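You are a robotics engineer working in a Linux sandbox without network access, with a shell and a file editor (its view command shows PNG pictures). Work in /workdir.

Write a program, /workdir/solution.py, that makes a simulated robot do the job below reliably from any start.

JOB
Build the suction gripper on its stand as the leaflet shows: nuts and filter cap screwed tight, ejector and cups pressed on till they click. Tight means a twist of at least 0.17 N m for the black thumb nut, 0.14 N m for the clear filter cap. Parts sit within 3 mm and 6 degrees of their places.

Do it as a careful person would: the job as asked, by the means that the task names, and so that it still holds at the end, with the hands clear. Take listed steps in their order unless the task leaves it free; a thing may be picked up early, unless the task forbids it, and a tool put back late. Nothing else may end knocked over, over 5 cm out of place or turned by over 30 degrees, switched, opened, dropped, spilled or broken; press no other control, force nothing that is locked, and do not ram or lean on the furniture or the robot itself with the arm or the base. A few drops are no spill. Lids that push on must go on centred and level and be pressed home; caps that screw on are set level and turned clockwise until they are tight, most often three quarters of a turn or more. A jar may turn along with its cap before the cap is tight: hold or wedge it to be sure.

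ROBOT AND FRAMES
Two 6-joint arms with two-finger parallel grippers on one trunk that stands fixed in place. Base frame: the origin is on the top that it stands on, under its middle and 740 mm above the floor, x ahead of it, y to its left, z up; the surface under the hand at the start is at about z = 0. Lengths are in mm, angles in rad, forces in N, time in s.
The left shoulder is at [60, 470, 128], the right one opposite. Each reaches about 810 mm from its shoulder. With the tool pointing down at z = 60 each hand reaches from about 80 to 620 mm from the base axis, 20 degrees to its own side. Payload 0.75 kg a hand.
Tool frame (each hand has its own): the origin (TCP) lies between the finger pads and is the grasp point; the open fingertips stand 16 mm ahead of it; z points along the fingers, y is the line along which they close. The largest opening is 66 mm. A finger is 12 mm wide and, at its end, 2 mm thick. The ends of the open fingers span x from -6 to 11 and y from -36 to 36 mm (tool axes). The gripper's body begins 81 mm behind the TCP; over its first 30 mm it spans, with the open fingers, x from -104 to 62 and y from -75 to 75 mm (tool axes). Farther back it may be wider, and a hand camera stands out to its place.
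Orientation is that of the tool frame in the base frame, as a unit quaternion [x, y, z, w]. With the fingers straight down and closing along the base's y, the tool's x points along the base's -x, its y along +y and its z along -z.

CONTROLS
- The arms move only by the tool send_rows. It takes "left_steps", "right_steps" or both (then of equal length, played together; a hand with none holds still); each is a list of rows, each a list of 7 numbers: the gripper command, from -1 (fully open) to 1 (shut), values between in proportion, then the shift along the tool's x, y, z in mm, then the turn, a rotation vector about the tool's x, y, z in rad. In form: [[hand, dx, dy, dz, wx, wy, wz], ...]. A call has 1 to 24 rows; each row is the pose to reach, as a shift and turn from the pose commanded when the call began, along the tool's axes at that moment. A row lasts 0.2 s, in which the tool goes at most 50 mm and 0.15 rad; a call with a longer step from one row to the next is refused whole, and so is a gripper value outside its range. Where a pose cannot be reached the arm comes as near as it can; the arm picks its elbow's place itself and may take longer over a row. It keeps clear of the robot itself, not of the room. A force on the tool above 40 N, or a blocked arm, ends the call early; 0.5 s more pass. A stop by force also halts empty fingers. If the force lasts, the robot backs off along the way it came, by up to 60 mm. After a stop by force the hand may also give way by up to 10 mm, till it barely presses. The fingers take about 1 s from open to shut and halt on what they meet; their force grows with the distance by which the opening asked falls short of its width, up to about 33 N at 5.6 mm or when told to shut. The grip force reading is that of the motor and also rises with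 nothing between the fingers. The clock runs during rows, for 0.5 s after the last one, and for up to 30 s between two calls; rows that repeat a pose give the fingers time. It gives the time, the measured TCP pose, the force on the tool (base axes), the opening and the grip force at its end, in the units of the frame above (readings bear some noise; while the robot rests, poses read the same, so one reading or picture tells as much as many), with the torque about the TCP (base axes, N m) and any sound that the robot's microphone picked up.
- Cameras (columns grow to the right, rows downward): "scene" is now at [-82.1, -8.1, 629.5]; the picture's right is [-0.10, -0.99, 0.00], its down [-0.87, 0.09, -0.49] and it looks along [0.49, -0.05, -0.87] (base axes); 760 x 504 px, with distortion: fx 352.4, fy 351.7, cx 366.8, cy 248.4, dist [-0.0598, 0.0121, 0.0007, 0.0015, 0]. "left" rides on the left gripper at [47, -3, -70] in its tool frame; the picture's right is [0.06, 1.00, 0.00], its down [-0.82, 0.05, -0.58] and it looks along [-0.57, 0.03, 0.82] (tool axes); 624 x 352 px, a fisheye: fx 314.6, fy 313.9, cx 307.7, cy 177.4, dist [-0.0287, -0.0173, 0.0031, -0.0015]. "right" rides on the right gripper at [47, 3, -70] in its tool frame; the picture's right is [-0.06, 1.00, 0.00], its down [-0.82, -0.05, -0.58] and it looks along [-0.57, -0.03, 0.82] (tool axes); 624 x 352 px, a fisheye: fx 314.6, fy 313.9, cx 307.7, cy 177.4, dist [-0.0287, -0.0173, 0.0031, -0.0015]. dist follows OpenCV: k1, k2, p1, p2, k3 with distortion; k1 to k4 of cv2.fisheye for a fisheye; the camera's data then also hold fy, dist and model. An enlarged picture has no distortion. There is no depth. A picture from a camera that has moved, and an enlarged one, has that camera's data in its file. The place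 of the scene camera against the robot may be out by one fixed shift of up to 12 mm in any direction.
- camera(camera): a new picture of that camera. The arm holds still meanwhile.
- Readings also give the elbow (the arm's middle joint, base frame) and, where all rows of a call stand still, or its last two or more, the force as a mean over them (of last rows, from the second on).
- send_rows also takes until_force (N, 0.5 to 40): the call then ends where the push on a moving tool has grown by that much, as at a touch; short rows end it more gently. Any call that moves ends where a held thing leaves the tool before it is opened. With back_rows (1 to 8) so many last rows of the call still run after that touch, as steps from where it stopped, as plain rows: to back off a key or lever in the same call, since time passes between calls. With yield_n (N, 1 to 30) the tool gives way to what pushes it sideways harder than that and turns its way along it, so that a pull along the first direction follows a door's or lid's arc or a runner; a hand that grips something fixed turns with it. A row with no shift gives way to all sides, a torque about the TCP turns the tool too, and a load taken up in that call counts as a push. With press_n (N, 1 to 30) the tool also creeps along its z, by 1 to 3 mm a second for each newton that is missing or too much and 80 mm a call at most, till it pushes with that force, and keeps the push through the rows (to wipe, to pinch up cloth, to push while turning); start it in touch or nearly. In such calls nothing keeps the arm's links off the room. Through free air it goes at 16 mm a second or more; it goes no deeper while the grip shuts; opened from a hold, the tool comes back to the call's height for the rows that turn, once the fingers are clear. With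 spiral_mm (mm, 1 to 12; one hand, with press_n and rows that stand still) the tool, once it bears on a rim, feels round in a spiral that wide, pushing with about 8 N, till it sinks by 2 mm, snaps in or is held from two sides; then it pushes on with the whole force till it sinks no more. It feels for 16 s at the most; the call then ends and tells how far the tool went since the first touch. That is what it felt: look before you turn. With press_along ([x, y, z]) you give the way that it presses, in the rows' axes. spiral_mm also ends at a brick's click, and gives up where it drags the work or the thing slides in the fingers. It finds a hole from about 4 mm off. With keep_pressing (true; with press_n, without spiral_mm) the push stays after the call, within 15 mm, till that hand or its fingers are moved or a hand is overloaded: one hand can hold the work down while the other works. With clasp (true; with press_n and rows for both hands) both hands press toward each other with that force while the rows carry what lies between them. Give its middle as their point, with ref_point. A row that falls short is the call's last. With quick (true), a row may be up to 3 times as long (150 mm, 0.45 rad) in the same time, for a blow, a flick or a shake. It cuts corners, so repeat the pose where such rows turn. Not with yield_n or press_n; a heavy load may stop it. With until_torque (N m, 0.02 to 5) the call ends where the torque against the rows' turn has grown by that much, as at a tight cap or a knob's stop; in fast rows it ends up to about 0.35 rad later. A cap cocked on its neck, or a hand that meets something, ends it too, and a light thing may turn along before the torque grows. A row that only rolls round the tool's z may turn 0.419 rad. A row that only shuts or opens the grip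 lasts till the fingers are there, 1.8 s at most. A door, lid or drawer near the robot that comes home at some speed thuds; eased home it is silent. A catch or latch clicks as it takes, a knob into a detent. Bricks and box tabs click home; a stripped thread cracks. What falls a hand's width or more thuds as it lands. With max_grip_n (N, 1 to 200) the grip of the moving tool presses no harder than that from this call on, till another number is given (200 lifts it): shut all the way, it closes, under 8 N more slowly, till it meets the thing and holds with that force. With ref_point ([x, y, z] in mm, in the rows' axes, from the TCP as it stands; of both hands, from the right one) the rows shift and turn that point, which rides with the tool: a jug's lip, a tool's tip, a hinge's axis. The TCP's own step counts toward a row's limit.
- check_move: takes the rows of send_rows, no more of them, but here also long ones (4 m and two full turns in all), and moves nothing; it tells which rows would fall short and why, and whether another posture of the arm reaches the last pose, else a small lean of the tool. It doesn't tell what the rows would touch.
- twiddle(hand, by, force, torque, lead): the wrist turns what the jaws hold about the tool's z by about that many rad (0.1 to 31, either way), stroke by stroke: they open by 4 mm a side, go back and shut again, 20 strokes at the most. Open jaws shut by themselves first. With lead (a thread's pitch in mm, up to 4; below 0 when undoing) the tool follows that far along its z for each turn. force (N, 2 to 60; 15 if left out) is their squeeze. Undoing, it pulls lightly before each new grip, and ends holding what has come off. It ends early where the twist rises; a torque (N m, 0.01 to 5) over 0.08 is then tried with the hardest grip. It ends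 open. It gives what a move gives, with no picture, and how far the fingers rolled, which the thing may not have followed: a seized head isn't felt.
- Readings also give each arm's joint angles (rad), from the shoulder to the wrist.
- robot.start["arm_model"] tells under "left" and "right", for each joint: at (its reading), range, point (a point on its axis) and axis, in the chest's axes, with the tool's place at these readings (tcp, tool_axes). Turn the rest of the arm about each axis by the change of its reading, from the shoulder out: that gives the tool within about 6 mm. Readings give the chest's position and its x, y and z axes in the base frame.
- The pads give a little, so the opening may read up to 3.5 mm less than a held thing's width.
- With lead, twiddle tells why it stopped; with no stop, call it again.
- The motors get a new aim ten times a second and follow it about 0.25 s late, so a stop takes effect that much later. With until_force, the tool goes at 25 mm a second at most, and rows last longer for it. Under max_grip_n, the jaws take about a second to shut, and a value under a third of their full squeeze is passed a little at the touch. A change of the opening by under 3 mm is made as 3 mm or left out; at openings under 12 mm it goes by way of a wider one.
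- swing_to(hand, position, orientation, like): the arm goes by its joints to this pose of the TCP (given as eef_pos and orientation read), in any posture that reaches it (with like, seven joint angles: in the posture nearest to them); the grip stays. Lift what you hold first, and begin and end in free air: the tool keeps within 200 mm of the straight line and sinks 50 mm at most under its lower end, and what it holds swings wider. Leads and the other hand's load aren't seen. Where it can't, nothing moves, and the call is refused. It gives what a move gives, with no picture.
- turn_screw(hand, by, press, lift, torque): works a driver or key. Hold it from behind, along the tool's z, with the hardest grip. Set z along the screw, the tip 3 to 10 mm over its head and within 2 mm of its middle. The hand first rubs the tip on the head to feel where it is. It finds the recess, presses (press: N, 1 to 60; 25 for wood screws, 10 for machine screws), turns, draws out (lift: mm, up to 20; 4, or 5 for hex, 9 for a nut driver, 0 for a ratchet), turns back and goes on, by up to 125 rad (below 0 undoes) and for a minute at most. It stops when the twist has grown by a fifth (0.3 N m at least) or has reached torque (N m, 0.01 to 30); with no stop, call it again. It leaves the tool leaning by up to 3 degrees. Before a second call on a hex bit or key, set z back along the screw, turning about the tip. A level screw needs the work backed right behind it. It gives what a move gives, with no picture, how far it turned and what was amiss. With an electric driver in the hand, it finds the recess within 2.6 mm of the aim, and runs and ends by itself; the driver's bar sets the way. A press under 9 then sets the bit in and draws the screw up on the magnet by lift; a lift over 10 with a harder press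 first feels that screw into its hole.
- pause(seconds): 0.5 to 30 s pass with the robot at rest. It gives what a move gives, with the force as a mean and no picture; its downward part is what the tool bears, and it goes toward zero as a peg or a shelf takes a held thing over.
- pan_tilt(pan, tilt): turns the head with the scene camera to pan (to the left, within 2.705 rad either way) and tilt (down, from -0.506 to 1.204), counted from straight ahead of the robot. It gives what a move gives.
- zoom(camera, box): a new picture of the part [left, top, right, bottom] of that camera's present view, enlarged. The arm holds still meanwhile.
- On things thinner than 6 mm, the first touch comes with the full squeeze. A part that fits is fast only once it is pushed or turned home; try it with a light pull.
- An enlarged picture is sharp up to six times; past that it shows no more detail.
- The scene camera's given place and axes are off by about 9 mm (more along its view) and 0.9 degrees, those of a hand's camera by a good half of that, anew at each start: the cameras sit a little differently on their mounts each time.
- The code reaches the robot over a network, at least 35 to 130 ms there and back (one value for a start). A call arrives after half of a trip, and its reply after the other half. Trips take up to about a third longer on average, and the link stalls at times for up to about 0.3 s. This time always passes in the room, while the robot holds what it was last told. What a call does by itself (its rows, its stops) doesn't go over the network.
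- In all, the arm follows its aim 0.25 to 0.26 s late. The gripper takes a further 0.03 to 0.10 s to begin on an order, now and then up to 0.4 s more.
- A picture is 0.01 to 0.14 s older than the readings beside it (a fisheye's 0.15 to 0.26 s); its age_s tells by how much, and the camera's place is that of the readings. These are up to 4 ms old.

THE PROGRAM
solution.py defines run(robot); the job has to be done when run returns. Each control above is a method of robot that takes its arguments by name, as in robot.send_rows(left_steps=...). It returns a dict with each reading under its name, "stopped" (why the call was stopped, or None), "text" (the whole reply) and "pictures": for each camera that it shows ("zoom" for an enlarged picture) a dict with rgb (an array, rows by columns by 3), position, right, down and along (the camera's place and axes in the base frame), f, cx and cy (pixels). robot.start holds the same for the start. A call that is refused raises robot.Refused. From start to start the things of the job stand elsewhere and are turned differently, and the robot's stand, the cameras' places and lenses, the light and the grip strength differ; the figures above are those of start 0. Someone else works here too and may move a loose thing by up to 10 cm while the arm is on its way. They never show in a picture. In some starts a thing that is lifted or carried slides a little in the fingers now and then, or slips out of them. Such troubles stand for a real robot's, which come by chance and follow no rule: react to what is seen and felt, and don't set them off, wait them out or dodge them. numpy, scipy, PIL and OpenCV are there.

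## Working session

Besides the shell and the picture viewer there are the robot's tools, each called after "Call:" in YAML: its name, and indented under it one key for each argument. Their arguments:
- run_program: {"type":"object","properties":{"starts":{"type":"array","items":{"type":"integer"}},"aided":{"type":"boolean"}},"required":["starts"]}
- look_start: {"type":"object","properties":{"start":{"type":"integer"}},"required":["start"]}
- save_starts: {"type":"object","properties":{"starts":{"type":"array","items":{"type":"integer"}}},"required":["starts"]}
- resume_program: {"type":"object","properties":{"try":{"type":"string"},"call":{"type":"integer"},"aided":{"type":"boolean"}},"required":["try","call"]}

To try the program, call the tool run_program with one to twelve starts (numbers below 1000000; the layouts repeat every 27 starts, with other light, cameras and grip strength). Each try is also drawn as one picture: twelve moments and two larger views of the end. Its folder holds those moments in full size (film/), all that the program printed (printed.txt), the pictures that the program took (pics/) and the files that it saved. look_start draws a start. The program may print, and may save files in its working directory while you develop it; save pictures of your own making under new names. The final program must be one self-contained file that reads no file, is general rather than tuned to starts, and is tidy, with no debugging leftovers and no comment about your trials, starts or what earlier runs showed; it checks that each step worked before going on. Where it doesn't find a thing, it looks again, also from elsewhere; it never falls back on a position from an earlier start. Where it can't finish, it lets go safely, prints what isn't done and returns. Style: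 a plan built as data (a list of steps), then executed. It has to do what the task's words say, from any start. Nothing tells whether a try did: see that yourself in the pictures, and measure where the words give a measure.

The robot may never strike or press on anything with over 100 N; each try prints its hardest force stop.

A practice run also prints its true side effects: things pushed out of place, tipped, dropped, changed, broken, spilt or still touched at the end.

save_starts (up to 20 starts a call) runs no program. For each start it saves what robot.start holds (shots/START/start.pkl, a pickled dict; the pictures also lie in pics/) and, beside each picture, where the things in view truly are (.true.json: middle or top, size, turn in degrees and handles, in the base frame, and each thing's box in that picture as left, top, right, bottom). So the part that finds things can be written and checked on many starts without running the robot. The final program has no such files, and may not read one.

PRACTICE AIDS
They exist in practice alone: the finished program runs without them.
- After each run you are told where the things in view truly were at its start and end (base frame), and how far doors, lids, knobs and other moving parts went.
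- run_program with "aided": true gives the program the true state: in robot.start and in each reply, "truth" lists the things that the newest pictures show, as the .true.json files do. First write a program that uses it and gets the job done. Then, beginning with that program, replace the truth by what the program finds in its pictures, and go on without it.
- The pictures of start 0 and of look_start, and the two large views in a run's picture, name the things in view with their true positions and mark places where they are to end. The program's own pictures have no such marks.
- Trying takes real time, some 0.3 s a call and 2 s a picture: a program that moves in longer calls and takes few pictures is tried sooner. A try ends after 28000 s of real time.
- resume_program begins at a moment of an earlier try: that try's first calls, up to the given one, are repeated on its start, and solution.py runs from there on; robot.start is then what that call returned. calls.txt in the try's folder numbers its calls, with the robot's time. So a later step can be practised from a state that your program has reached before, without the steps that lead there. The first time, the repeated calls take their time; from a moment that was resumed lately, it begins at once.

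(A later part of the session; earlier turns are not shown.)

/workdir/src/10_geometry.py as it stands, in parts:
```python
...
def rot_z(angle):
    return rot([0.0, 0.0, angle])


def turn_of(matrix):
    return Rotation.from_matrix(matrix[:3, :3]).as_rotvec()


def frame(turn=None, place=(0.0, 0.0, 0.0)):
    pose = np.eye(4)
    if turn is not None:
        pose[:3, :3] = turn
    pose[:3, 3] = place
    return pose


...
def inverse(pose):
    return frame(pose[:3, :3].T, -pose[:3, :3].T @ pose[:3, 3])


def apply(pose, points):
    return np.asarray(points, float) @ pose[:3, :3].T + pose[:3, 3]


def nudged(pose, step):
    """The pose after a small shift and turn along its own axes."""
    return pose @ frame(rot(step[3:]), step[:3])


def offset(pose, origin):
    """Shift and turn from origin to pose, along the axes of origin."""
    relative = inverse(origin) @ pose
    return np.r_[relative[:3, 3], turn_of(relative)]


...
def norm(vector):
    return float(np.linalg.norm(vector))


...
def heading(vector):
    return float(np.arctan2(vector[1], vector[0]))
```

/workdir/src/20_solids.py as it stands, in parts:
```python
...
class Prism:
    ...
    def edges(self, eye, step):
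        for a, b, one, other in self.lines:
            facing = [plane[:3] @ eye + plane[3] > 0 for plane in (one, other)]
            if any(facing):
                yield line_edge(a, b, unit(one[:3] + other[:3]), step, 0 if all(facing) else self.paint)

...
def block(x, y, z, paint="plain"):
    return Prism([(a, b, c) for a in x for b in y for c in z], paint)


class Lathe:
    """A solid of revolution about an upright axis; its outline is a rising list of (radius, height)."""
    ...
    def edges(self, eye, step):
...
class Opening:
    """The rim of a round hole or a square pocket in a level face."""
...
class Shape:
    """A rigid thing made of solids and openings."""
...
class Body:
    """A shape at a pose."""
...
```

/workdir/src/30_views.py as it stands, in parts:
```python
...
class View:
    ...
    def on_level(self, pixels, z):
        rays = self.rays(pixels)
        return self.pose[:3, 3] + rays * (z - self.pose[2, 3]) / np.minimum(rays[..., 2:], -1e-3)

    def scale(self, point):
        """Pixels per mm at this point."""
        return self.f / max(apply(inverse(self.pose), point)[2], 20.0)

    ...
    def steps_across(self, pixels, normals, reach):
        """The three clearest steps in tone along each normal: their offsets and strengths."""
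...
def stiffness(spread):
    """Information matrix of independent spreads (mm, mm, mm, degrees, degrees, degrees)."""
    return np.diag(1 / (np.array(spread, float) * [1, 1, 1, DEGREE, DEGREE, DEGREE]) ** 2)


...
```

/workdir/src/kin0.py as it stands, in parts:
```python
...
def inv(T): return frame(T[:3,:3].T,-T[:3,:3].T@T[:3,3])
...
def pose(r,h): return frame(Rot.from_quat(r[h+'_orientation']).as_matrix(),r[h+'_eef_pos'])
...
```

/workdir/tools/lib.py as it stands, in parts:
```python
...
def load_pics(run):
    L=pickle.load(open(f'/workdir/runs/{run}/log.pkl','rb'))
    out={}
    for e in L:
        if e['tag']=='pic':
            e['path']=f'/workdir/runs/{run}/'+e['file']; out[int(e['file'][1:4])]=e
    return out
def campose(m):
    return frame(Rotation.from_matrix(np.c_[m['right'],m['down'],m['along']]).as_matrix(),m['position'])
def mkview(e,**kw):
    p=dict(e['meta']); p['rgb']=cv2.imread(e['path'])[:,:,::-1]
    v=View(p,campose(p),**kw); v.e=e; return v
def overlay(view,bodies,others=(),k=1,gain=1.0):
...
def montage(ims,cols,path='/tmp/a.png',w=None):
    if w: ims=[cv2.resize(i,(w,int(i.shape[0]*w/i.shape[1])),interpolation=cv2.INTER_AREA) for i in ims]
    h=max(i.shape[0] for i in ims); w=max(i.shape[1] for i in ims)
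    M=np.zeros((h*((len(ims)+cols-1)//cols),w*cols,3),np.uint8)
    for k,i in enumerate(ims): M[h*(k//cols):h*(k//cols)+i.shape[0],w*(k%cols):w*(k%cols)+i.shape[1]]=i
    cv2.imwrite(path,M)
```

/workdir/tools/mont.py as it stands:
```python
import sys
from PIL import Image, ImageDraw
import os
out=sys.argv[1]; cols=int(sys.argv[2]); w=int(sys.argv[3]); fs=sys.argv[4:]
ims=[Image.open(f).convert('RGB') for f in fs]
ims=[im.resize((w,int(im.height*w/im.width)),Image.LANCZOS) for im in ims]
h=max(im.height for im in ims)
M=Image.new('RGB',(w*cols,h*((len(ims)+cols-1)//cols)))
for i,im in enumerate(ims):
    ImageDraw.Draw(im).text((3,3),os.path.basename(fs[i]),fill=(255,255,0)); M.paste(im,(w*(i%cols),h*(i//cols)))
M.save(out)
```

View /tmp/a.png

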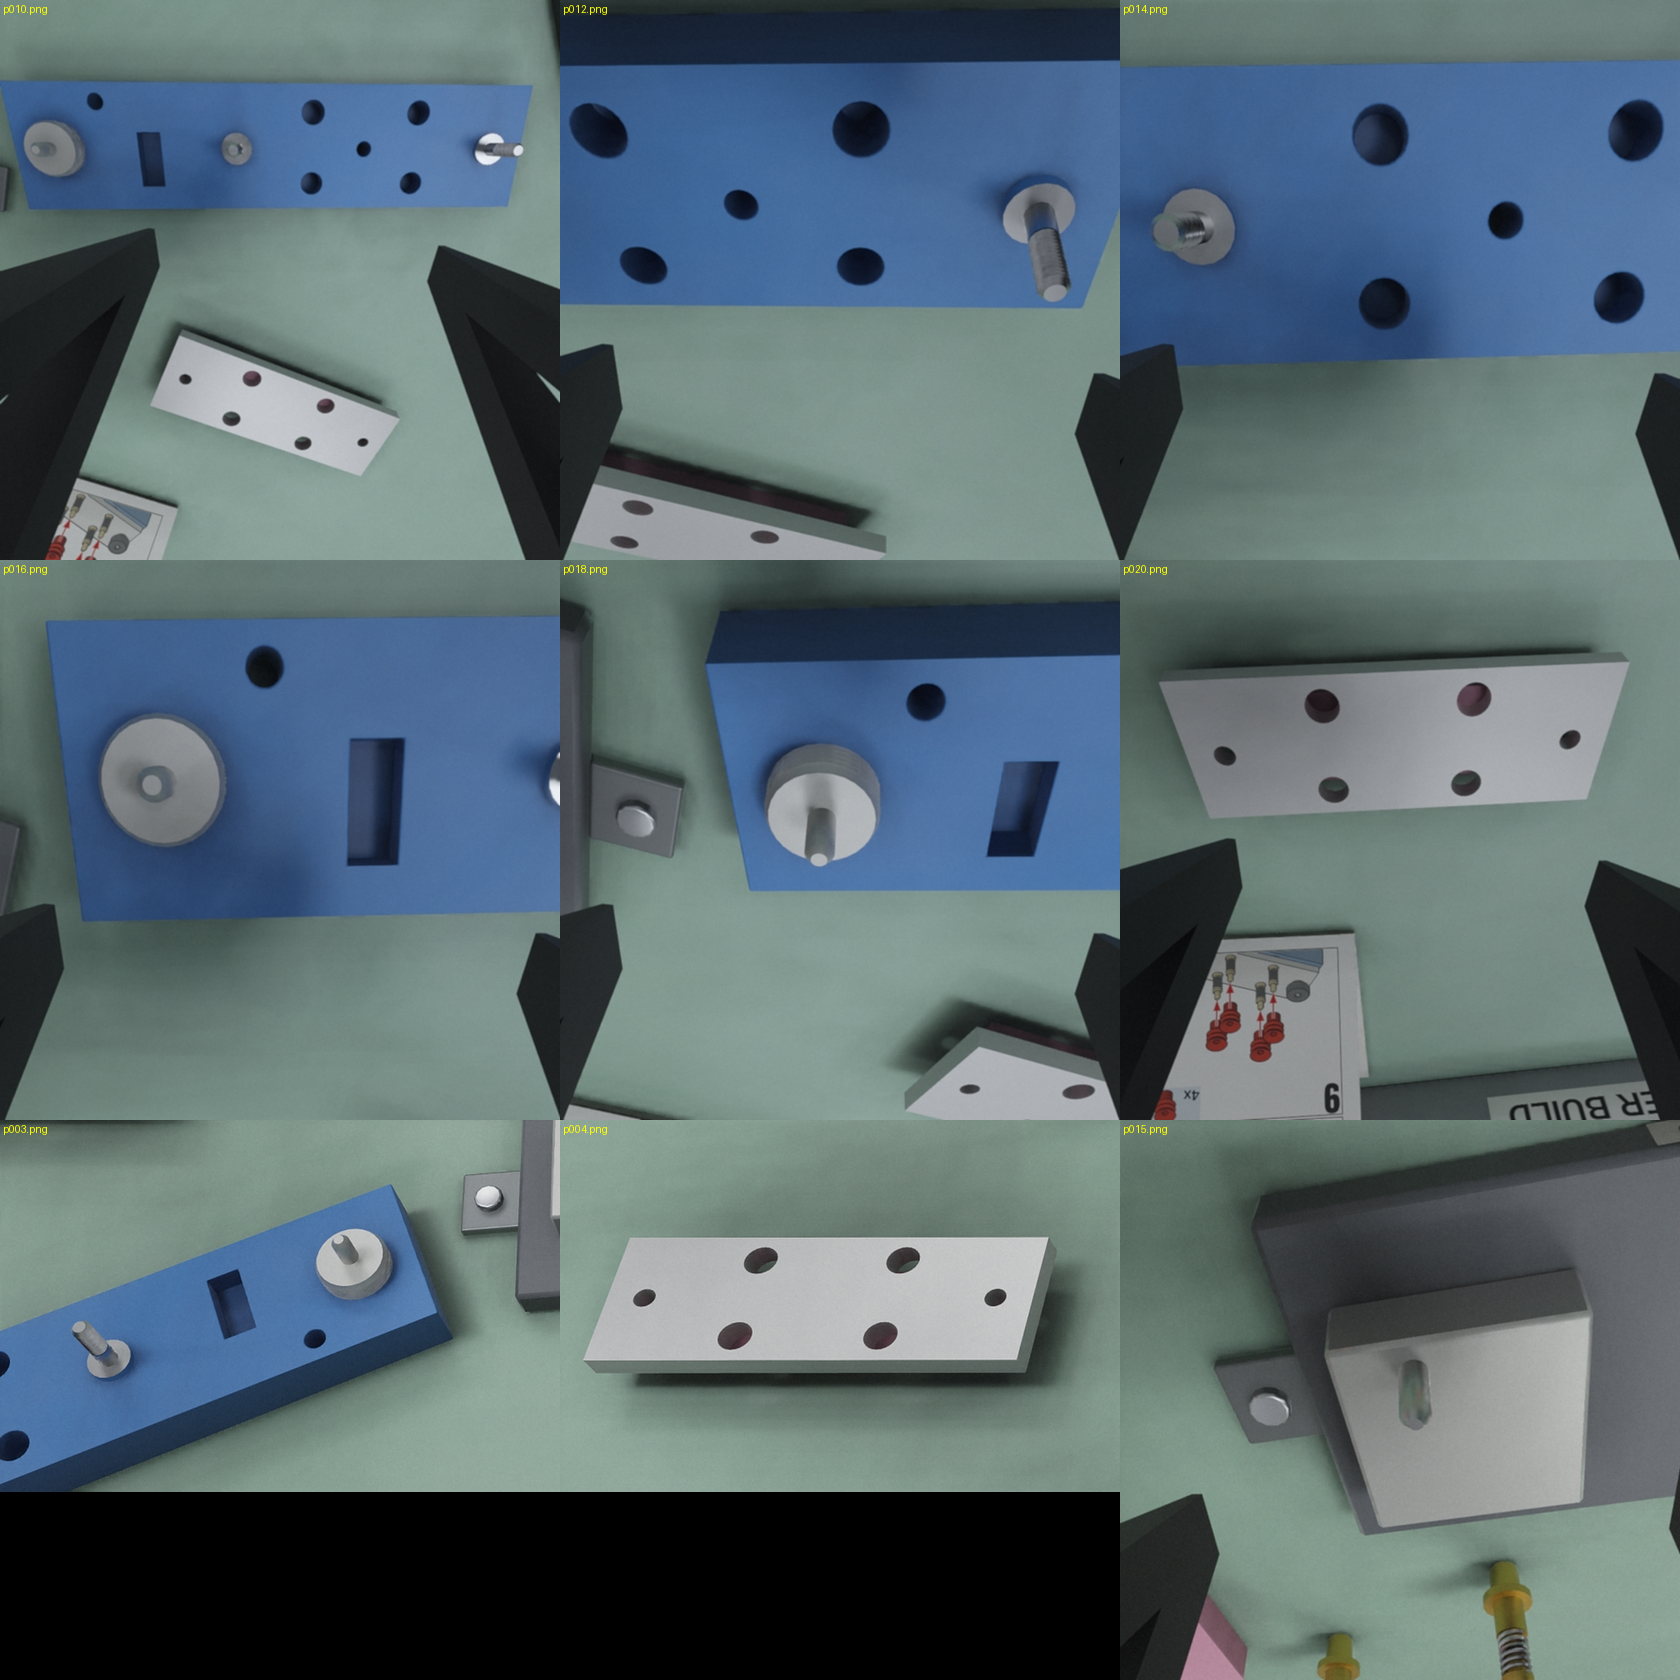

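```bash
cd /workdir; cat > tools/measure.py <<'EOF'
exec(open('/workdir/tools/lib.py').read())
from scipy.spatial import cKDTree
def measure(views,groups,make,poses,P,spread,freepose,reaches=(6,4,3),verbose=True,camspread=(20,20,20,6,6,6),others=(),step=5):
    """make(P)->dict name->Shape ; poses: name->pose ; groups: list of lists of views sharing a camera"""
    keys=[k for k in P if spread.get(k,spread.get('*',2))>0]; P0=dict(P)
    names=list(freepose); nb=len(names); ng=len(groups); N=len(keys)+6*nb+6*ng
    prior=block_diag(np.diag([1/spread.get(k,spread.get('*',2))**2 for k in keys]),*[stiffness(freepose[n]) for n in names],*[stiffness(camspread)]*ng)
    anch=[poses[n].copy() for n in names]+[g[0].pose.copy() for g in groups]
    for reach in reaches:
        S=make(P); B={n:Body(S[n],poses[n]) for n in S}
        Sp=[make({**P,k:P[k]+1e-3}) for k in keys]
        marks=[]
        for v in views:
            for n,b in B.items():
                pts,pix,nor,_=v.edges(b,(*B.values(),*others),step)
                if not len(pts): continue
                eye=apply(inverse(b.pose),v.pose[:3,3]); sp=max(step/v.scale(b.middle),b.shape.radius/90)
                D=[]
                for s in Sp:
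                    q=s[n].edges(eye,sp)[0]; d,i=cKDTree(q).query(pts); dd=(q[i]-pts)/1e-3; dd[d>0.01]=0; D.append(dd)
                pl,st=v.steps_across(pix,nor,reach)
                marks.append([v,n,pts,np.array(D).reshape(len(keys),len(pts),3),nor,(pix*nor).sum(1)[:,None]+pl,st])
        dP=np.zeros(len(keys))
        for width in np.geomspace(reach*1.3,max(reach*0.5,1.5),6):
            H=prior.copy(); cur=[poses[n] for n in names]+[g[0].pose for g in groups]
            g=prior@np.concatenate([[P[k]-P0[k] for k in keys]]+[offset(c,a) for c,a in zip(cur,anch)]); res={}
            for v,n,pts,D,nor,lev,st in marks:
                p=pts+np.tensordot(dP,D,1); rel=inverse(v.pose)@poses[n]; loc=apply(rel,p); fl=loc[:,:2]/loc[:,2:]
                ms=((fl*v.f+v.centre)*nor).sum(1)[:,None]-lev
                tr=np.clip(1-(ms/width)**2,0,1)**2*np.minimum(st/0.35,1); pk=tr.argmax(1)[:,None]
                m,w=(np.take_along_axis(x,pk,1)[:,0] for x in (ms,tr))
                sl=np.c_[nor,-(nor*fl).sum(1)]*v.f/loc[:,2:]; own=sl@rel[:3,:3]
                J=np.zeros((len(p),N)); J[:,:len(keys)]=(D*own).sum(2).T
                if n in names: k=len(keys)+6*names.index(n); J[:,k:k+6]=np.c_[own,np.cross(p,own)]
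                for gi,gr in enumerate(groups):
                    if v in gr: k=len(keys)+6*nb+6*gi; J[:,k:k+6]=-np.c_[sl,np.cross(loc,sl)]
                H+=J.T@(J*w[:,None]); g+=J.T@(m*w); res.setdefault(v,[]).append(np.c_[m,w])
            s=-np.linalg.solve(H,g); dP+=s[:len(keys)]
            for k,x in zip(keys,s): P[k]+=x
            for i,n in enumerate(names): poses[n]=nudged(poses[n],s[len(keys)+6*i:][:6])
            for i,gr in enumerate(groups):
                T=nudged(gr[0].pose,s[len(keys)+6*nb+6*i:][:6])
                for v in gr: v.pose=T
    if verbose:
        C=np.sqrt(np.diag(np.linalg.inv(H)))
        print(', '.join('%s=%.2f(%.2f)'%(k,P[k],c) for k,c in zip(keys,C)))
        print('rms',[(lambda r:'%.2f/%d%%'%(np.sqrt((r[:,0]**2*r[:,1]).sum()/max(r[:,1].sum(),1e-9)),100*(r[:,1]>0).mean()))(np.vstack(res[v])) for v in views if v in res])
    S=make(P); return {n:Body(S[n],poses[n]) for n in S}
def pnp(v,pts,pix,k=1.0):
    K=np.array([[v.f,0,v.centre[0]],[0,v.f,v.centre[1]],[0,0,1]]); W=inverse(v.pose)
    ok,r,t=cv2.solvePnP(np.array(pts,float),np.array(pix,float)*k,K,None,turn_of(W).copy(),W[:3,3].copy(),True)
    v.pose=inverse(frame(rot(r.ravel()),t.ravel()))
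EOF
cat > tools/m1.py <<'EOF'
exec(open('/workdir/tools/measure.py').read())
E=load_pics('009_start0')
def make(p):
    H=p['H']
    stud=lambda x:Lathe([(p['wr'],H),(p['wr'],H+p['wh']),(p['sr'],H+p['wh']),(p['sr'],p['st']-p['sc']),(p['str'],p['st'])],at=(x,0))
    man=Shape(block((-p['L'],p['L']),(-p['W'],p['W']),(0,H)),stud(p['s1']),stud(p['s2']),
      Lathe([(p['br'],H),(p['br'],H+p['bh']),(p['pr'],H+p['bh']),(p['pr'],p['pt']-p['pc']),(p['ptr'],p['pt'])],at=(p['bx'],0)),
      *[Opening((p[k],s*p['hy'],H),p['hr']) for k in('h1','h2') for s in(-1,1)],
      Opening((p['c1'],0,H),p['cr']),Opening((p['c2'],p['c2y'],H),p['cr']),Opening((p['ex'],p['ey'],H),(p['ea'],p['eb'])),spacing=30)
    T=p['kt']
    kee=Shape(block((-p['KL'],p['KL']),(-p['KW'],p['KW']),(0,T)),*[Opening((a*p['kx'],s*p['ky'],T),p['kr']) for a in(-1,1) for s in(-1,1)],
      *[Opening((a*p['ksx'],0,T),p['ksr']) for a in(-1,1)],spacing=30)
    return dict(man=man,kee=kee)
P=dict(H=22,L=121,W=28,wr=7,wh=3,sr=3,st=46,sc=2,str=2,s1=-104,s2=18,br=12,bh=8,pr=3,pt=42,pc=2,ptr=1.6,bx=101,h1=-68,h2=-18,hy=16,hr=5,c1=-43,cr=3.3,c2=80,c2y=-19,ex=59,ey=4,ea=5,eb=12,
 kt=8,KL=74,KW=26,kx=25,ky=16,kr=6,ksx=61,ksr=3.6)
poses=dict(man=frame(rot_z(-70*DEGREE),(228,283,0)),kee=frame(rot_z(-95*DEGREE),(372,337,12)))
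V={i:mkview(E[i]) for i in (1,2,3,4,10,12,14,16,18,20)}
M=lambda *p:apply(poses['man'],p); K=lambda *p:apply(poses['kee'],p); k=624/560
pnp(V[10],[M(-121,-28,22),M(-121,28,22),M(121,28,22),M(80,-19,22),M(-43,0,22),K(74,26,8),K(-74,26,8)],[(532,86),(508,206),(29,209),(95,101),(363,149),(151,406),(361,475)],k)
pnp(V[12],[M(-68,-16,22),M(-68,16,22),M(-18,-16,22),M(-18,16,22),M(-121,28,22)],[(301,128),(300,266),(38,130),(83,265),(523,307)],k)
pnp(V[14],[M(-68,-16,22),M(-68,16,22),M(-18,-16,22),M(-18,16,22),M(18,0,25)],[(516,130),(499,297),(260,134),(264,303),(78,226)],k)
pnp(V[16],[M(121,-28,22),M(121,28,22),M(80,-19,22),M(54,16,22),M(54,-8,22)],[(47,62),(83,360),(264,106),(398,304),(405,178)],k)
pnp(V[18],[M(121,-28,22),M(121,28,22),M(80,-19,22),M(54,16,22),M(54,-8,22),M(121,-28,0)],[(146,103),(190,330),(366,141),(473,296),(499,201),(160,51)],k)
pnp(V[20],[K(74,-26,8),K(74,26,8),K(-74,26,8),K(-74,-26,8)],[(39,122),(90,258),(467,238),(510,101)],k)
B=[Body(s,poses[n]) for n,s in make(P).items()]
fit([V[1]],B,{V[1]:stiffness((9,9,9,1,1,1))},reaches=(14,9,6,4))
for i in(2,3,4): V[i].pose=V[1].pose
G=[[V[i] for i in(1,2,3,4)]]+[[V[i]] for i in(10,12,14,16,18,20)]
B=measure(list(V.values()),G,make,poses,P,{'*':2,'L':0},dict(kee=(2,2,0.5,0.01,0.01,2)),reaches=(12,9,6,4,3,3,2))
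montage([overlay(v,list(B.values())) for i,v in V.items() if i>1],3,w=600)
print(offset(V[1].pose,campose(E[1]['meta']))*[1,1,1,57,57,57])
pickle.dump(({i:v.pose for i,v in V.items()},poses,P),open('/tmp/m1.pkl','wb'))
EOF
time python tools/m1.py
```

```text
H=19.97(0.07), W=28.00(0.01), wr=7.02(0.02), wh=3.15(0.07), sr=2.96(0.02), st=46.18(0.13), sc=4.97(0.63), str=2.02(0.04), s1=-104.13(0.05), s2=18.04(0.05), br=11.03(0.02), bh=8.19(0.06), pr=3.00(0.02), pt=40.14(0.14), pc=2.49(0.22), ptr=1.62(0.04), bx=101.14(0.04), h1=-68.07(0.05), h2=-17.98(0.06), hy=16.03(0.02), hr=5.33(0.01), c1=-43.06(0.06), cr=3.52(0.02), c2=81.05(0.05), c2y=-20.04(0.04), ex=59.06(0.04), ey=4.97(0.04), ea=5.43(0.02), eb=12.33(0.04), kt=8.04(0.04), KL=74.13(0.07), KW=26.10(0.04), kx=25.02(0.04), ky=16.01(0.04), kr=5.53(0.02), ksx=61.06(0.08), ksr=3.52(0.04)
rms ['0.41/39%', '0.26/24%', '0.32/32%', '0.42/29%', '0.21/98%', '0.18/96%', '0.21/96%', '0.17/98%', '0.19/97%', '0.12/99%']
[ -6.96  -1.88 -10.31  -0.52   0.99  -0.53]
real	0m8.185s
user	0m9.066s
sys	0m0.237s
```

View /tmp/a.png

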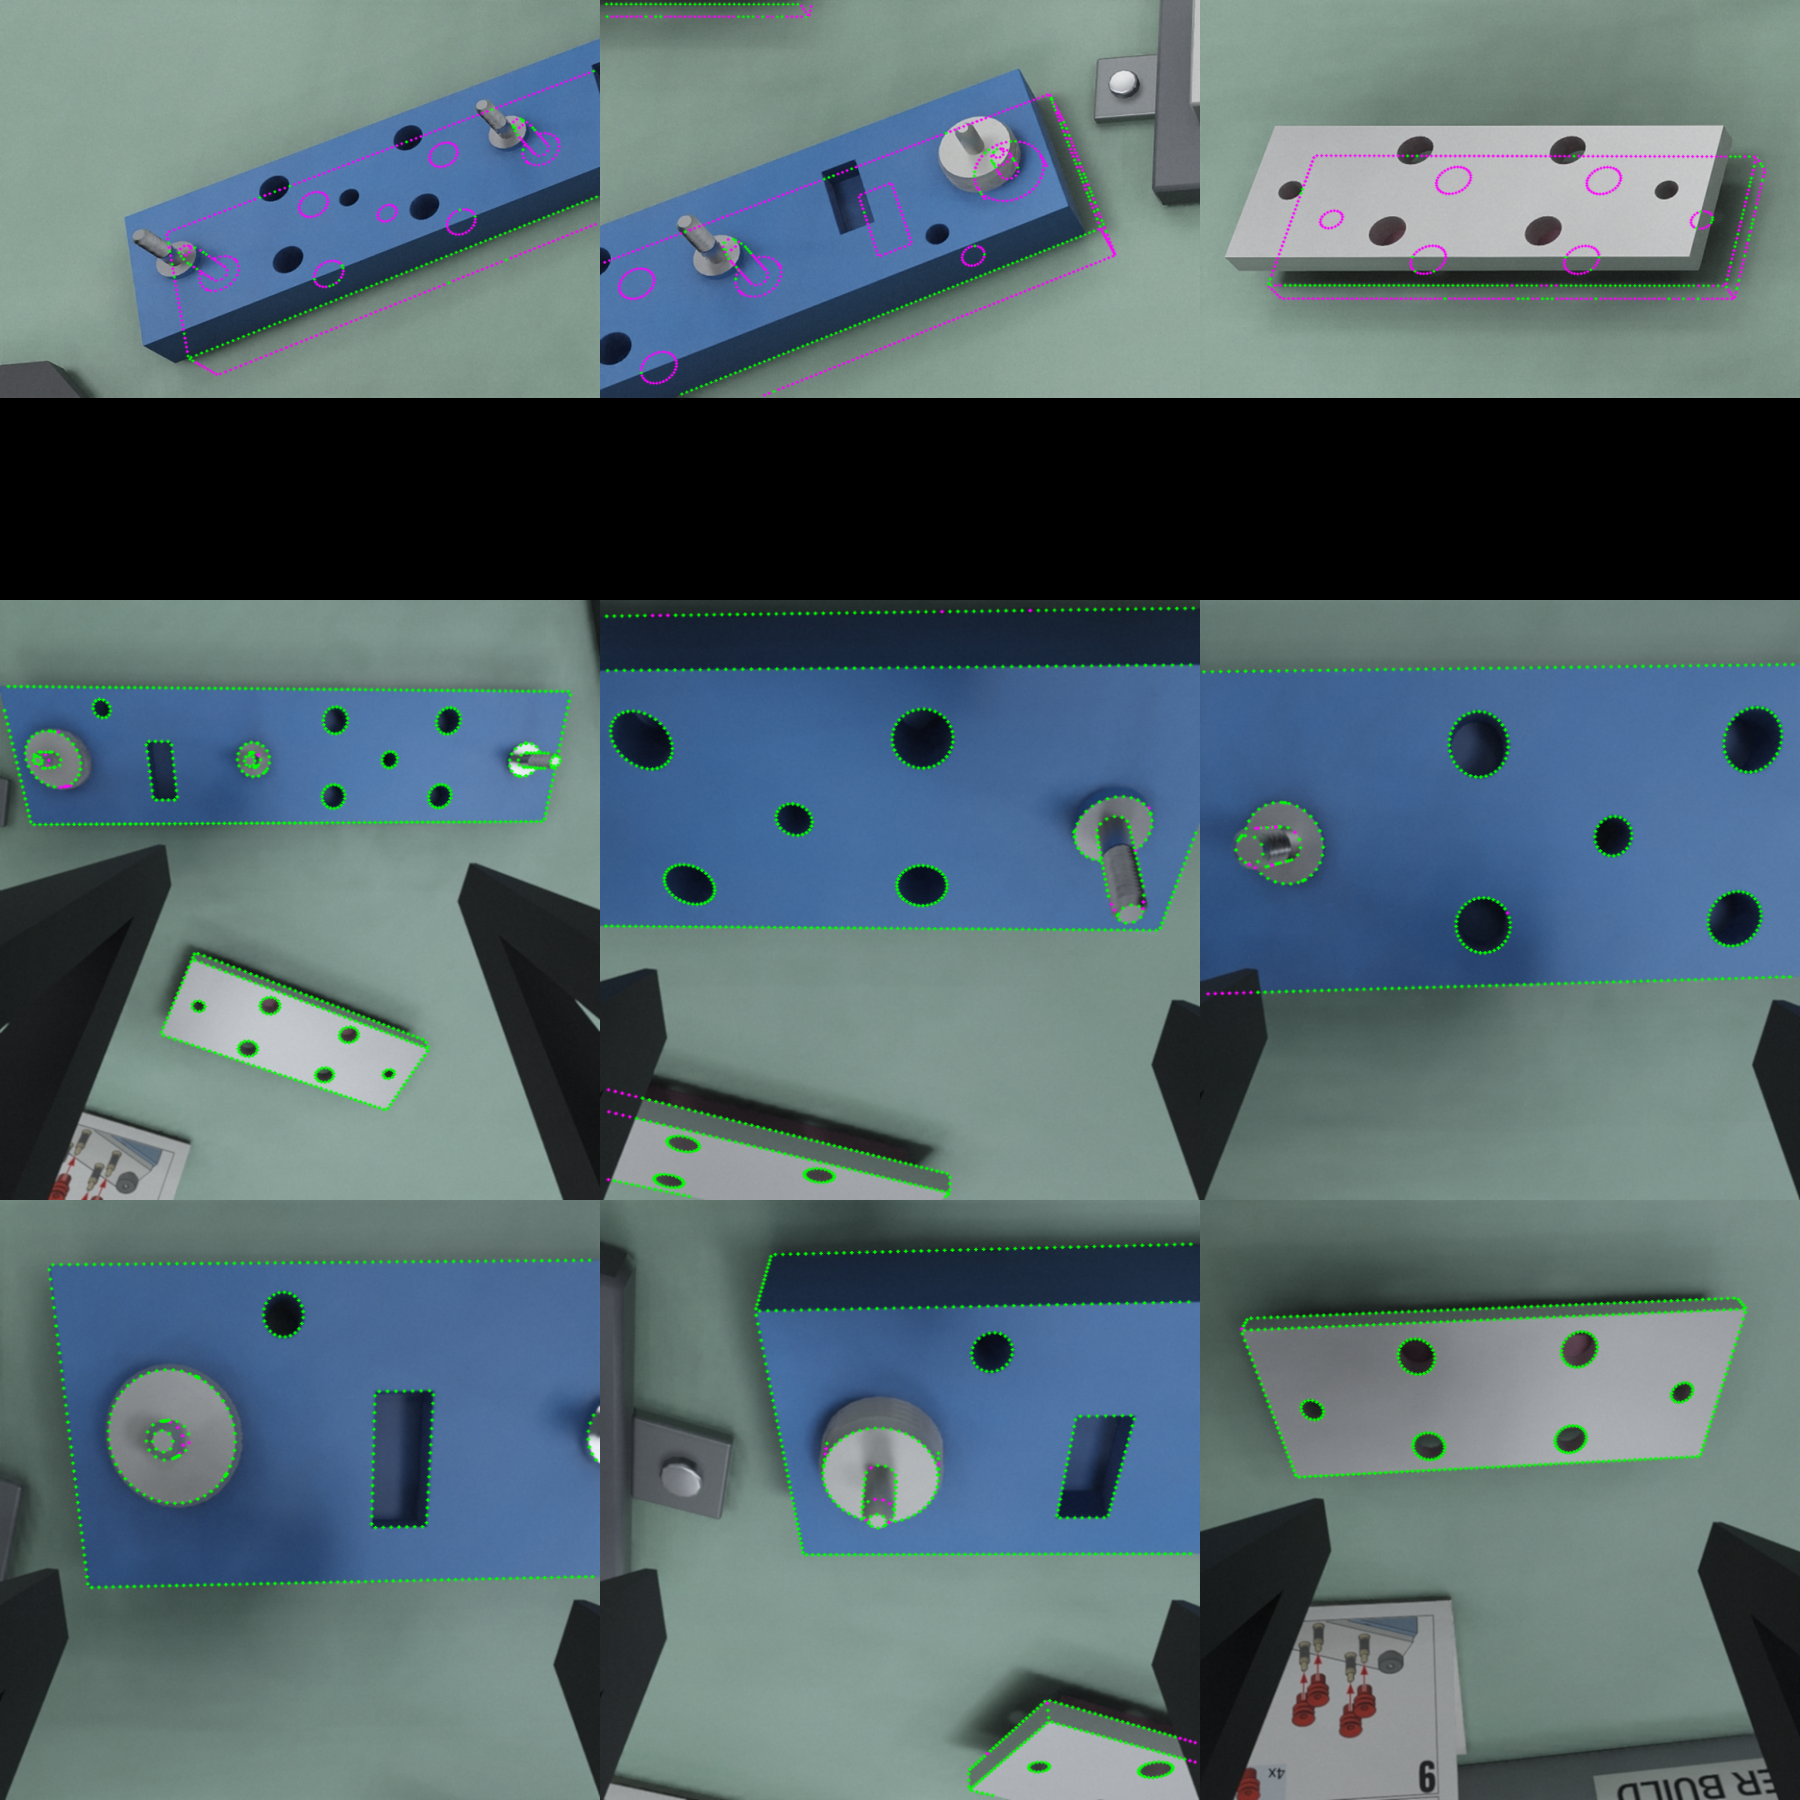

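```bash
cd /workdir; cat > tools/m2.py <<'EOF'
exec(open('/workdir/tools/measure.py').read())
E=load_pics('009_start0'); E2=load_pics('010_start0')
def make(p):
    H=20
    stud=lambda x:Lathe([(7,H),(7,23),(3,23),(3,44),(2,46)],at=(x,0))
    man=Shape(block((-121,121),(-28,28),(0,H)),stud(-104),stud(18),
      Lathe([(12,H),(12,27),(11,28),(3,28),(3,37.5),(1.6,40)],at=(101,0)),
      *[Opening((x,s*16,H),5.35) for x in(-68,-18) for s in(-1,1)],
      Opening((-43,0,H),3.5),Opening((81,-20,H),3.5),Opening((59,5,H),(5.4,12.4)),spacing=30)
    kee=Shape(block((-74,74),(-26,26),(0,8)),*[Opening((a*25,s*16,8),5.5) for a in(-1,1) for s in(-1,1)],*[Opening((a*61,0,8),3.5) for a in(-1,1)],spacing=30)
    T=p['T']
    pin=lambda x,y:Lathe([(p['pr'],T),(p['pr'],p['pt']-p['pc']),(p['ptr'],p['pt'])],at=(x,y))
    sta=Shape(block((p['x0'],p['x1']),(-p['W'],p['W']),(0,p['B'])),block((p['a0'],p['a1']),(-p['w'],p['w']),(p['B'],T)),block((p['b0'],p['b1']),(-p['w'],p['w']),(p['B'],T)),
       block((p['t0'],p['x0']),(-p['tw'],p['tw']),(0,p['th'])),block((p['x1'],p['t1']),(-p['tw'],p['tw']),(0,p['th'])),
       Lathe([(p['br'],p['th']),(p['br'],p['bh'])],at=(p['bx0'],0)),Lathe([(p['br'],p['th']),(p['br'],p['bh'])],at=(p['bx1'],0)),
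       pin(-43,0),pin(81,-20),spacing=30)
    ft=Shape(block((-120,120),(-30,30),(0,14)),Opening((p['fx'],p['fy'],14),p['fr']),Opening((p['gx'],p['gy'],14),(p['ga'],p['gb'])),spacing=30)
    pt=Shape(block((-95,95),(-45,45),(0,18)),*[Opening((p['qx']+k*p['qd'],p['qy'],18),p['qr']) for k in range(4)],*[Opening((p['rx']+k*p['qd'],p['ry'],18),p['rr']) for k in range(4)],spacing=30)
    return dict(man=man,kee=kee,sta=sta,ft=ft,pt=pt)
_,poses,_=pickle.load(open('/tmp/m1.pkl','rb'))
V={i:mkview(E[i]) for i in range(1,9)}
M=lambda *p:apply(poses['man'],p); K=lambda *p:apply(poses['kee'],p)
pnp(V[1],[M(-121,28,20),M(-121,-28,20),M(121,28,20),M(121,-28,0),K(-74,26,8),K(74,26,8),[394,-463,22],[69,-18,55],[470,-174,36],[186,-165,15]],[(31,282),(37,322),(240,206),(256,247),(66,147),(180,147),(718,104),(414,366),(500,71),(530,263)])
v=V[1]
print(offset(V[1].pose,campose(E[1]['meta']))*[1,1,1,57,57,57])
for i in V: V[i].pose=v.pose
p1=V[5].on_level([478,272],30); p2=V[6].on_level([430,297],30); print(p1,p2,norm(p1-p2),np.hypot(124,20))
yaw=heading(p2-p1)-heading([124,-20]); R=rot_z(yaw); o=p1-R@[-43,0,30]; poses['sta']=frame(R,o); S=inverse(poses['sta']); print(o,yaw/DEGREE)
for i,px,z in[(5,(285,208),30),(5,(565,342),30),(6,(285,165),30),(6,(495,310),30),(5,(245,181),12),(6,(537,400),12),(5,(160,307),3),(5,(196,338),6),(6,(567,265),6)]: print(apply(S,V[i].on_level(px,z)))
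c=lambda pts,z:[v.on_level(p,z) for p in pts]
a=c([(482,117),(654,104),(666,137),(489,152)],14); poses['ft']=frame(rot_z(heading(a[1]-a[0]+a[2]-a[3])),np.mean(a,0)*[1,1,0]); print(poses['ft'][:3,3],apply(inverse(poses['ft']),c([(571,127),(644,119)],14)))
a=c([(514,177),(661,166),(681,226),(523,240)],18); poses['pt']=frame(rot_z(heading(a[1]-a[0]+a[2]-a[3])),np.mean(a,0)*[1,1,0]); print(poses['pt'][:3,3],apply(inverse(poses['pt']),c([(537,189),(644,180),(544,222),(655,213)],18)))
if len(sys.argv)>1:
  P=dict(T=30,pr=3,pt=46,pc=3,ptr=1.5,x0=-105,x1=105,W=45,B=12,a0=-93,a1=-21,w=24,b0=49,b1=97,t0=-125,t1=125,tw=12,th=3,br=5,bh=6,bx0=-116,bx1=116,fx=0,fy=0,fr=7.5,gx=100,gy=5,ga=6,gb=13,qx=-67.5,qd=45,qy=24,qr=7.5,rx=-67.5,ry=-24,rr=5.5)
  P.update(eval(sys.argv[1]))
  B=measure([v],[list(V.values())],make,poses,P,{'*':0},{},reaches=(3,2),verbose=False) if 0 else None
  fp=dict(sta=(3,3,0.01,0.01,0.01,2),ft=(3,3,0.01,0.01,0.01,2),pt=(3,3,0.01,0.01,0.01,2),kee=(0.3,0.3,0.2,0.01,0.01,.3),man=(0.3,0.3,0.01,0.01,0.01,.3))
  B=measure(list(V.values()),[list(V.values())],make,poses,P,{'*':2},fp,reaches=(10,8,6,4,3,2))
  print(offset(V[1].pose,campose(E[1]['meta']))*[1,1,1,57,57,57]); print({n:(p[:3,3].round(1),round(heading(p[:3,0])/DEGREE,1)) for n,p in poses.items()})
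  montage([overlay(V[i],list(B.values())) for i in (3,5,6,7,8,4)],2,w=700)
  pickle.dump((V[1].pose,poses,P),open('/workdir/tools/m2.pkl','wb'))
EOF
time python tools/m2.py
```

```text
[ 7.11  7.71 15.1  -0.42  0.04 -0.54]
[292.94  72.05  30.  ] [273.93 -51.73  30.  ] 125.23315615754211 125.60254774486066
[293.27  29.05   0.  ] -89.57053084695113
[-91.96  24.36  30.  ]
[-21.71 -22.83  30.  ]
[47.51 23.49 30.  ]
[ 96.43 -25.36  30.  ]
[-106.83   46.42   12.  ]
[105.67 -42.07  12.  ]
[-130.16   14.84    3.  ]
[-119.62    2.47    6.  ]
[119.11   0.94   6.  ]
[ 380.7  -260.65    0.  ] [[-3.21  0.53 14.  ]
 [99.22  4.2  14.  ]]
[ 260.48 -260.04    0.  ] [[-68.42  24.54  18.  ]
 [ 69.59  25.2   18.  ]
 [-69.03 -23.18  18.  ]
 [ 69.32 -23.49  18.  ]]
real	0m0.503s
user	0m0.565s
sys	0m0.103s
```

```bash
cd /workdir; time python tools/m2.py "dict(x0=-107,x1=107,a0=-92,a1=-22,b0=48,b1=97,t0=-130,t1=130,tw=13,bx0=-119,bx1=119,fx=-3,gx=99,qx=-69,rx=-69,qd=46)"
```

```text
[ 7.11  7.71 15.1  -0.42  0.04 -0.54]
[292.94  72.05  30.  ] [273.93 -51.73  30.  ] 125.23315615754211 125.60254774486066
[293.27  29.05   0.  ] -89.57053084695113
[-91.96  24.36  30.  ]
[-21.71 -22.83  30.  ]
[47.51 23.49 30.  ]
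[ 96.43 -25.36  30.  ]
[-106.83   46.42   12.  ]
[105.67 -42.07  12.  ]
[-130.16   14.84    3.  ]
[-119.62    2.47    6.  ]
[119.11   0.94   6.  ]
[ 380.7  -260.65    0.  ] [[-3.21  0.53 14.  ]
 [99.22  4.2  14.  ]]
[ 260.48 -260.04    0.  ] [[-68.42  24.54  18.  ]
 [ 69.59  25.2   18.  ]
 [-69.03 -23.18  18.  ]
 [ 69.32 -23.49  18.  ]]
T=26.36(0.06), pr=3.00(0.04), pt=42.48(0.17), pc=2.85(0.28), ptr=1.20(0.07), x0=-107.28(0.05), x1=107.04(0.06), W=44.98(0.02), B=9.89(0.06), a0=-92.84(0.07), a1=-23.03(0.05), w=23.97(0.03), b0=47.98(0.06), b1=97.14(0.06), t0=-130.42(0.06), t1=130.55(0.09), tw=13.28(0.04), th=-0.15(0.12), br=5.31(0.04), bh=4.20(0.11), bx0=-120.27(0.09), bx1=119.25(0.13), fx=-2.08(0.09), fy=-0.22(0.10), fr=8.04(0.06), gx=99.92(0.08), gy=4.79(0.13), ga=6.02(0.07), gb=13.07(0.13), qx=-69.01(0.05), qd=46.01(0.02), qy=23.99(0.03), qr=7.93(0.02), rx=-69.00(0.06), ry=-24.01(0.05), rr=5.70(0.03)
rms ['0.32/95%', '0.20/98%', '0.30/94%', '0.31/99%', '0.35/89%', '0.33/84%', '0.24/99%', '0.20/99%']
[ 8.68  7.27 15.49 -0.46 -0.03 -0.46]
{'man': (array([228. , 283.1,  -0. ]), -70.0), 'kee': (array([372.3, 336.6,  12.2]), -95.3), 'sta': (array([296. ,  28.4,   0. ]), -90.0), 'ft': (array([ 380.9, -260.6,   -0. ]), -89.9), 'pt': (array([ 260.8, -260.7,    0. ]), -89.9)}
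real	0m9.194s
user	0m10.171s
sys	0m0.099s
```

View /tmp/a.png

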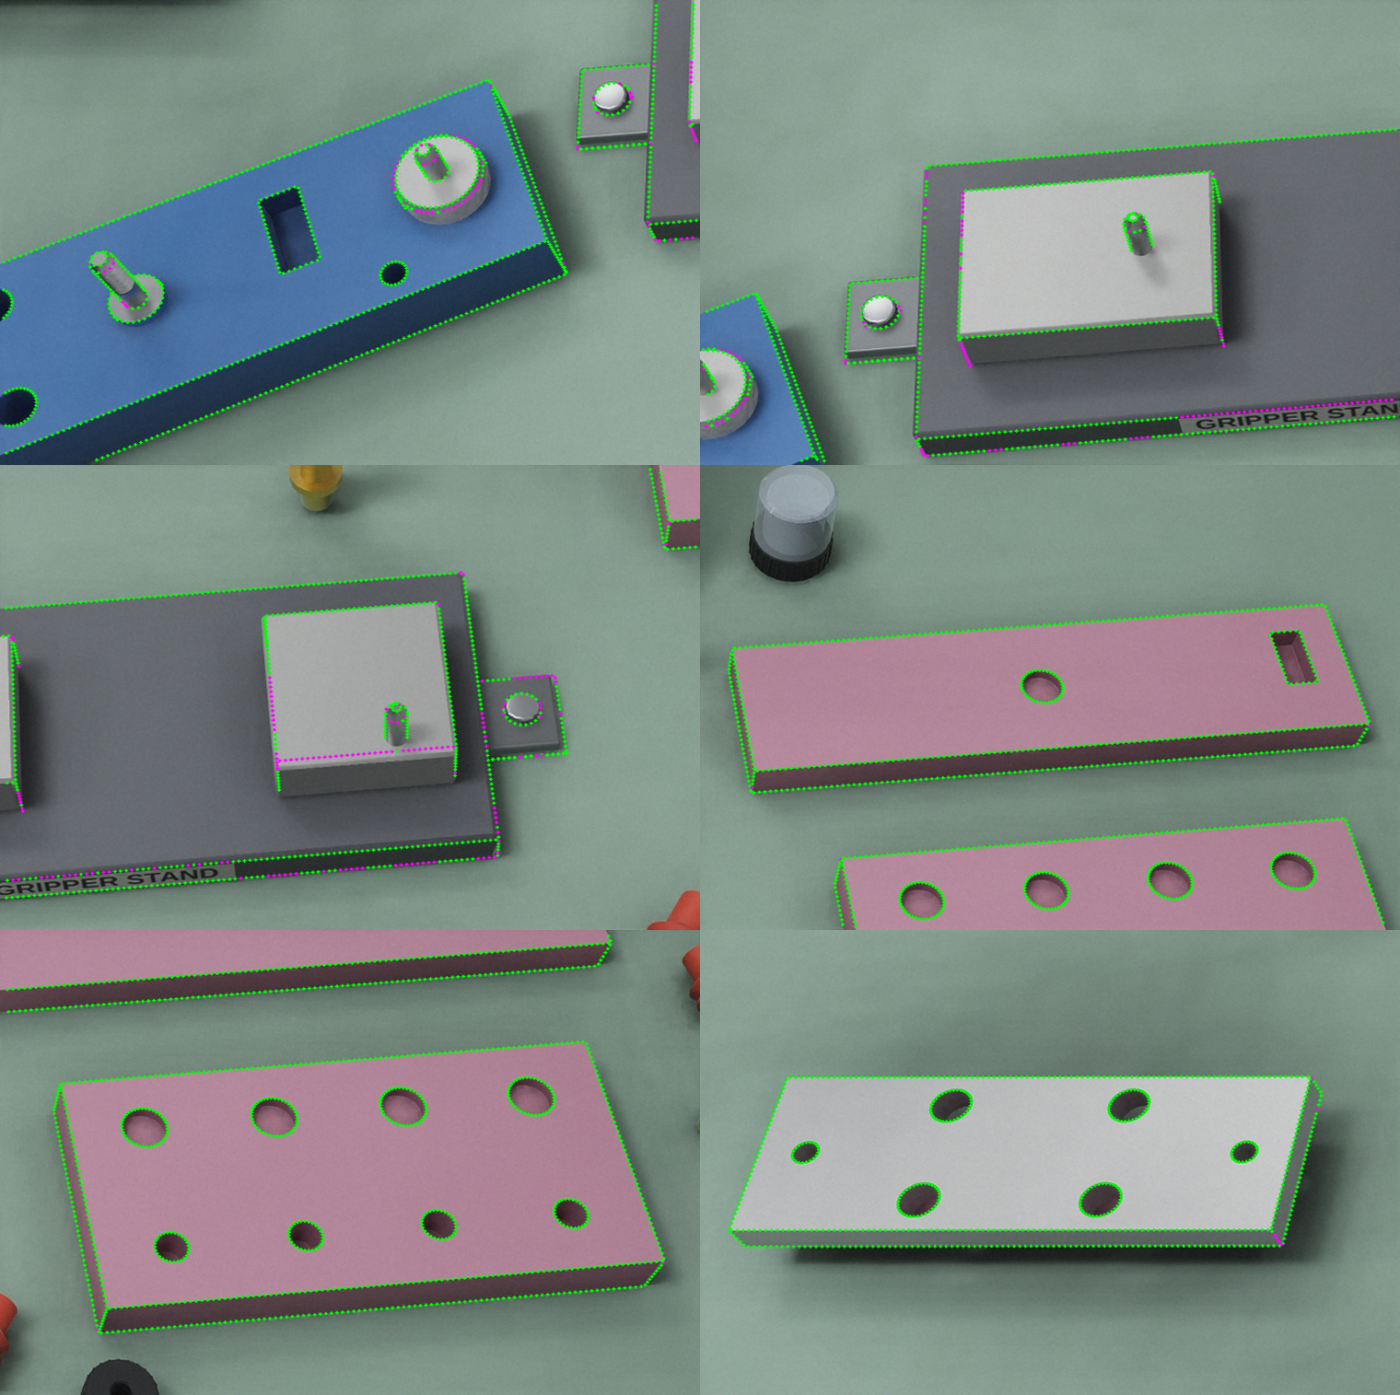

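```bash
cd /workdir; R=runs/010_start0; Q=runs/007_start0; python tools/mont.py /tmp/a.png 4 470 $R/p001.png $R/p003.png $R/p005.png $R/p007.png $R/p009.png $R/p011.png $R/p013.png $Q/p035.png $Q/p039.png $Q/p041.png $Q/p043.png $Q/p045.png
```

```text
(no output)
```

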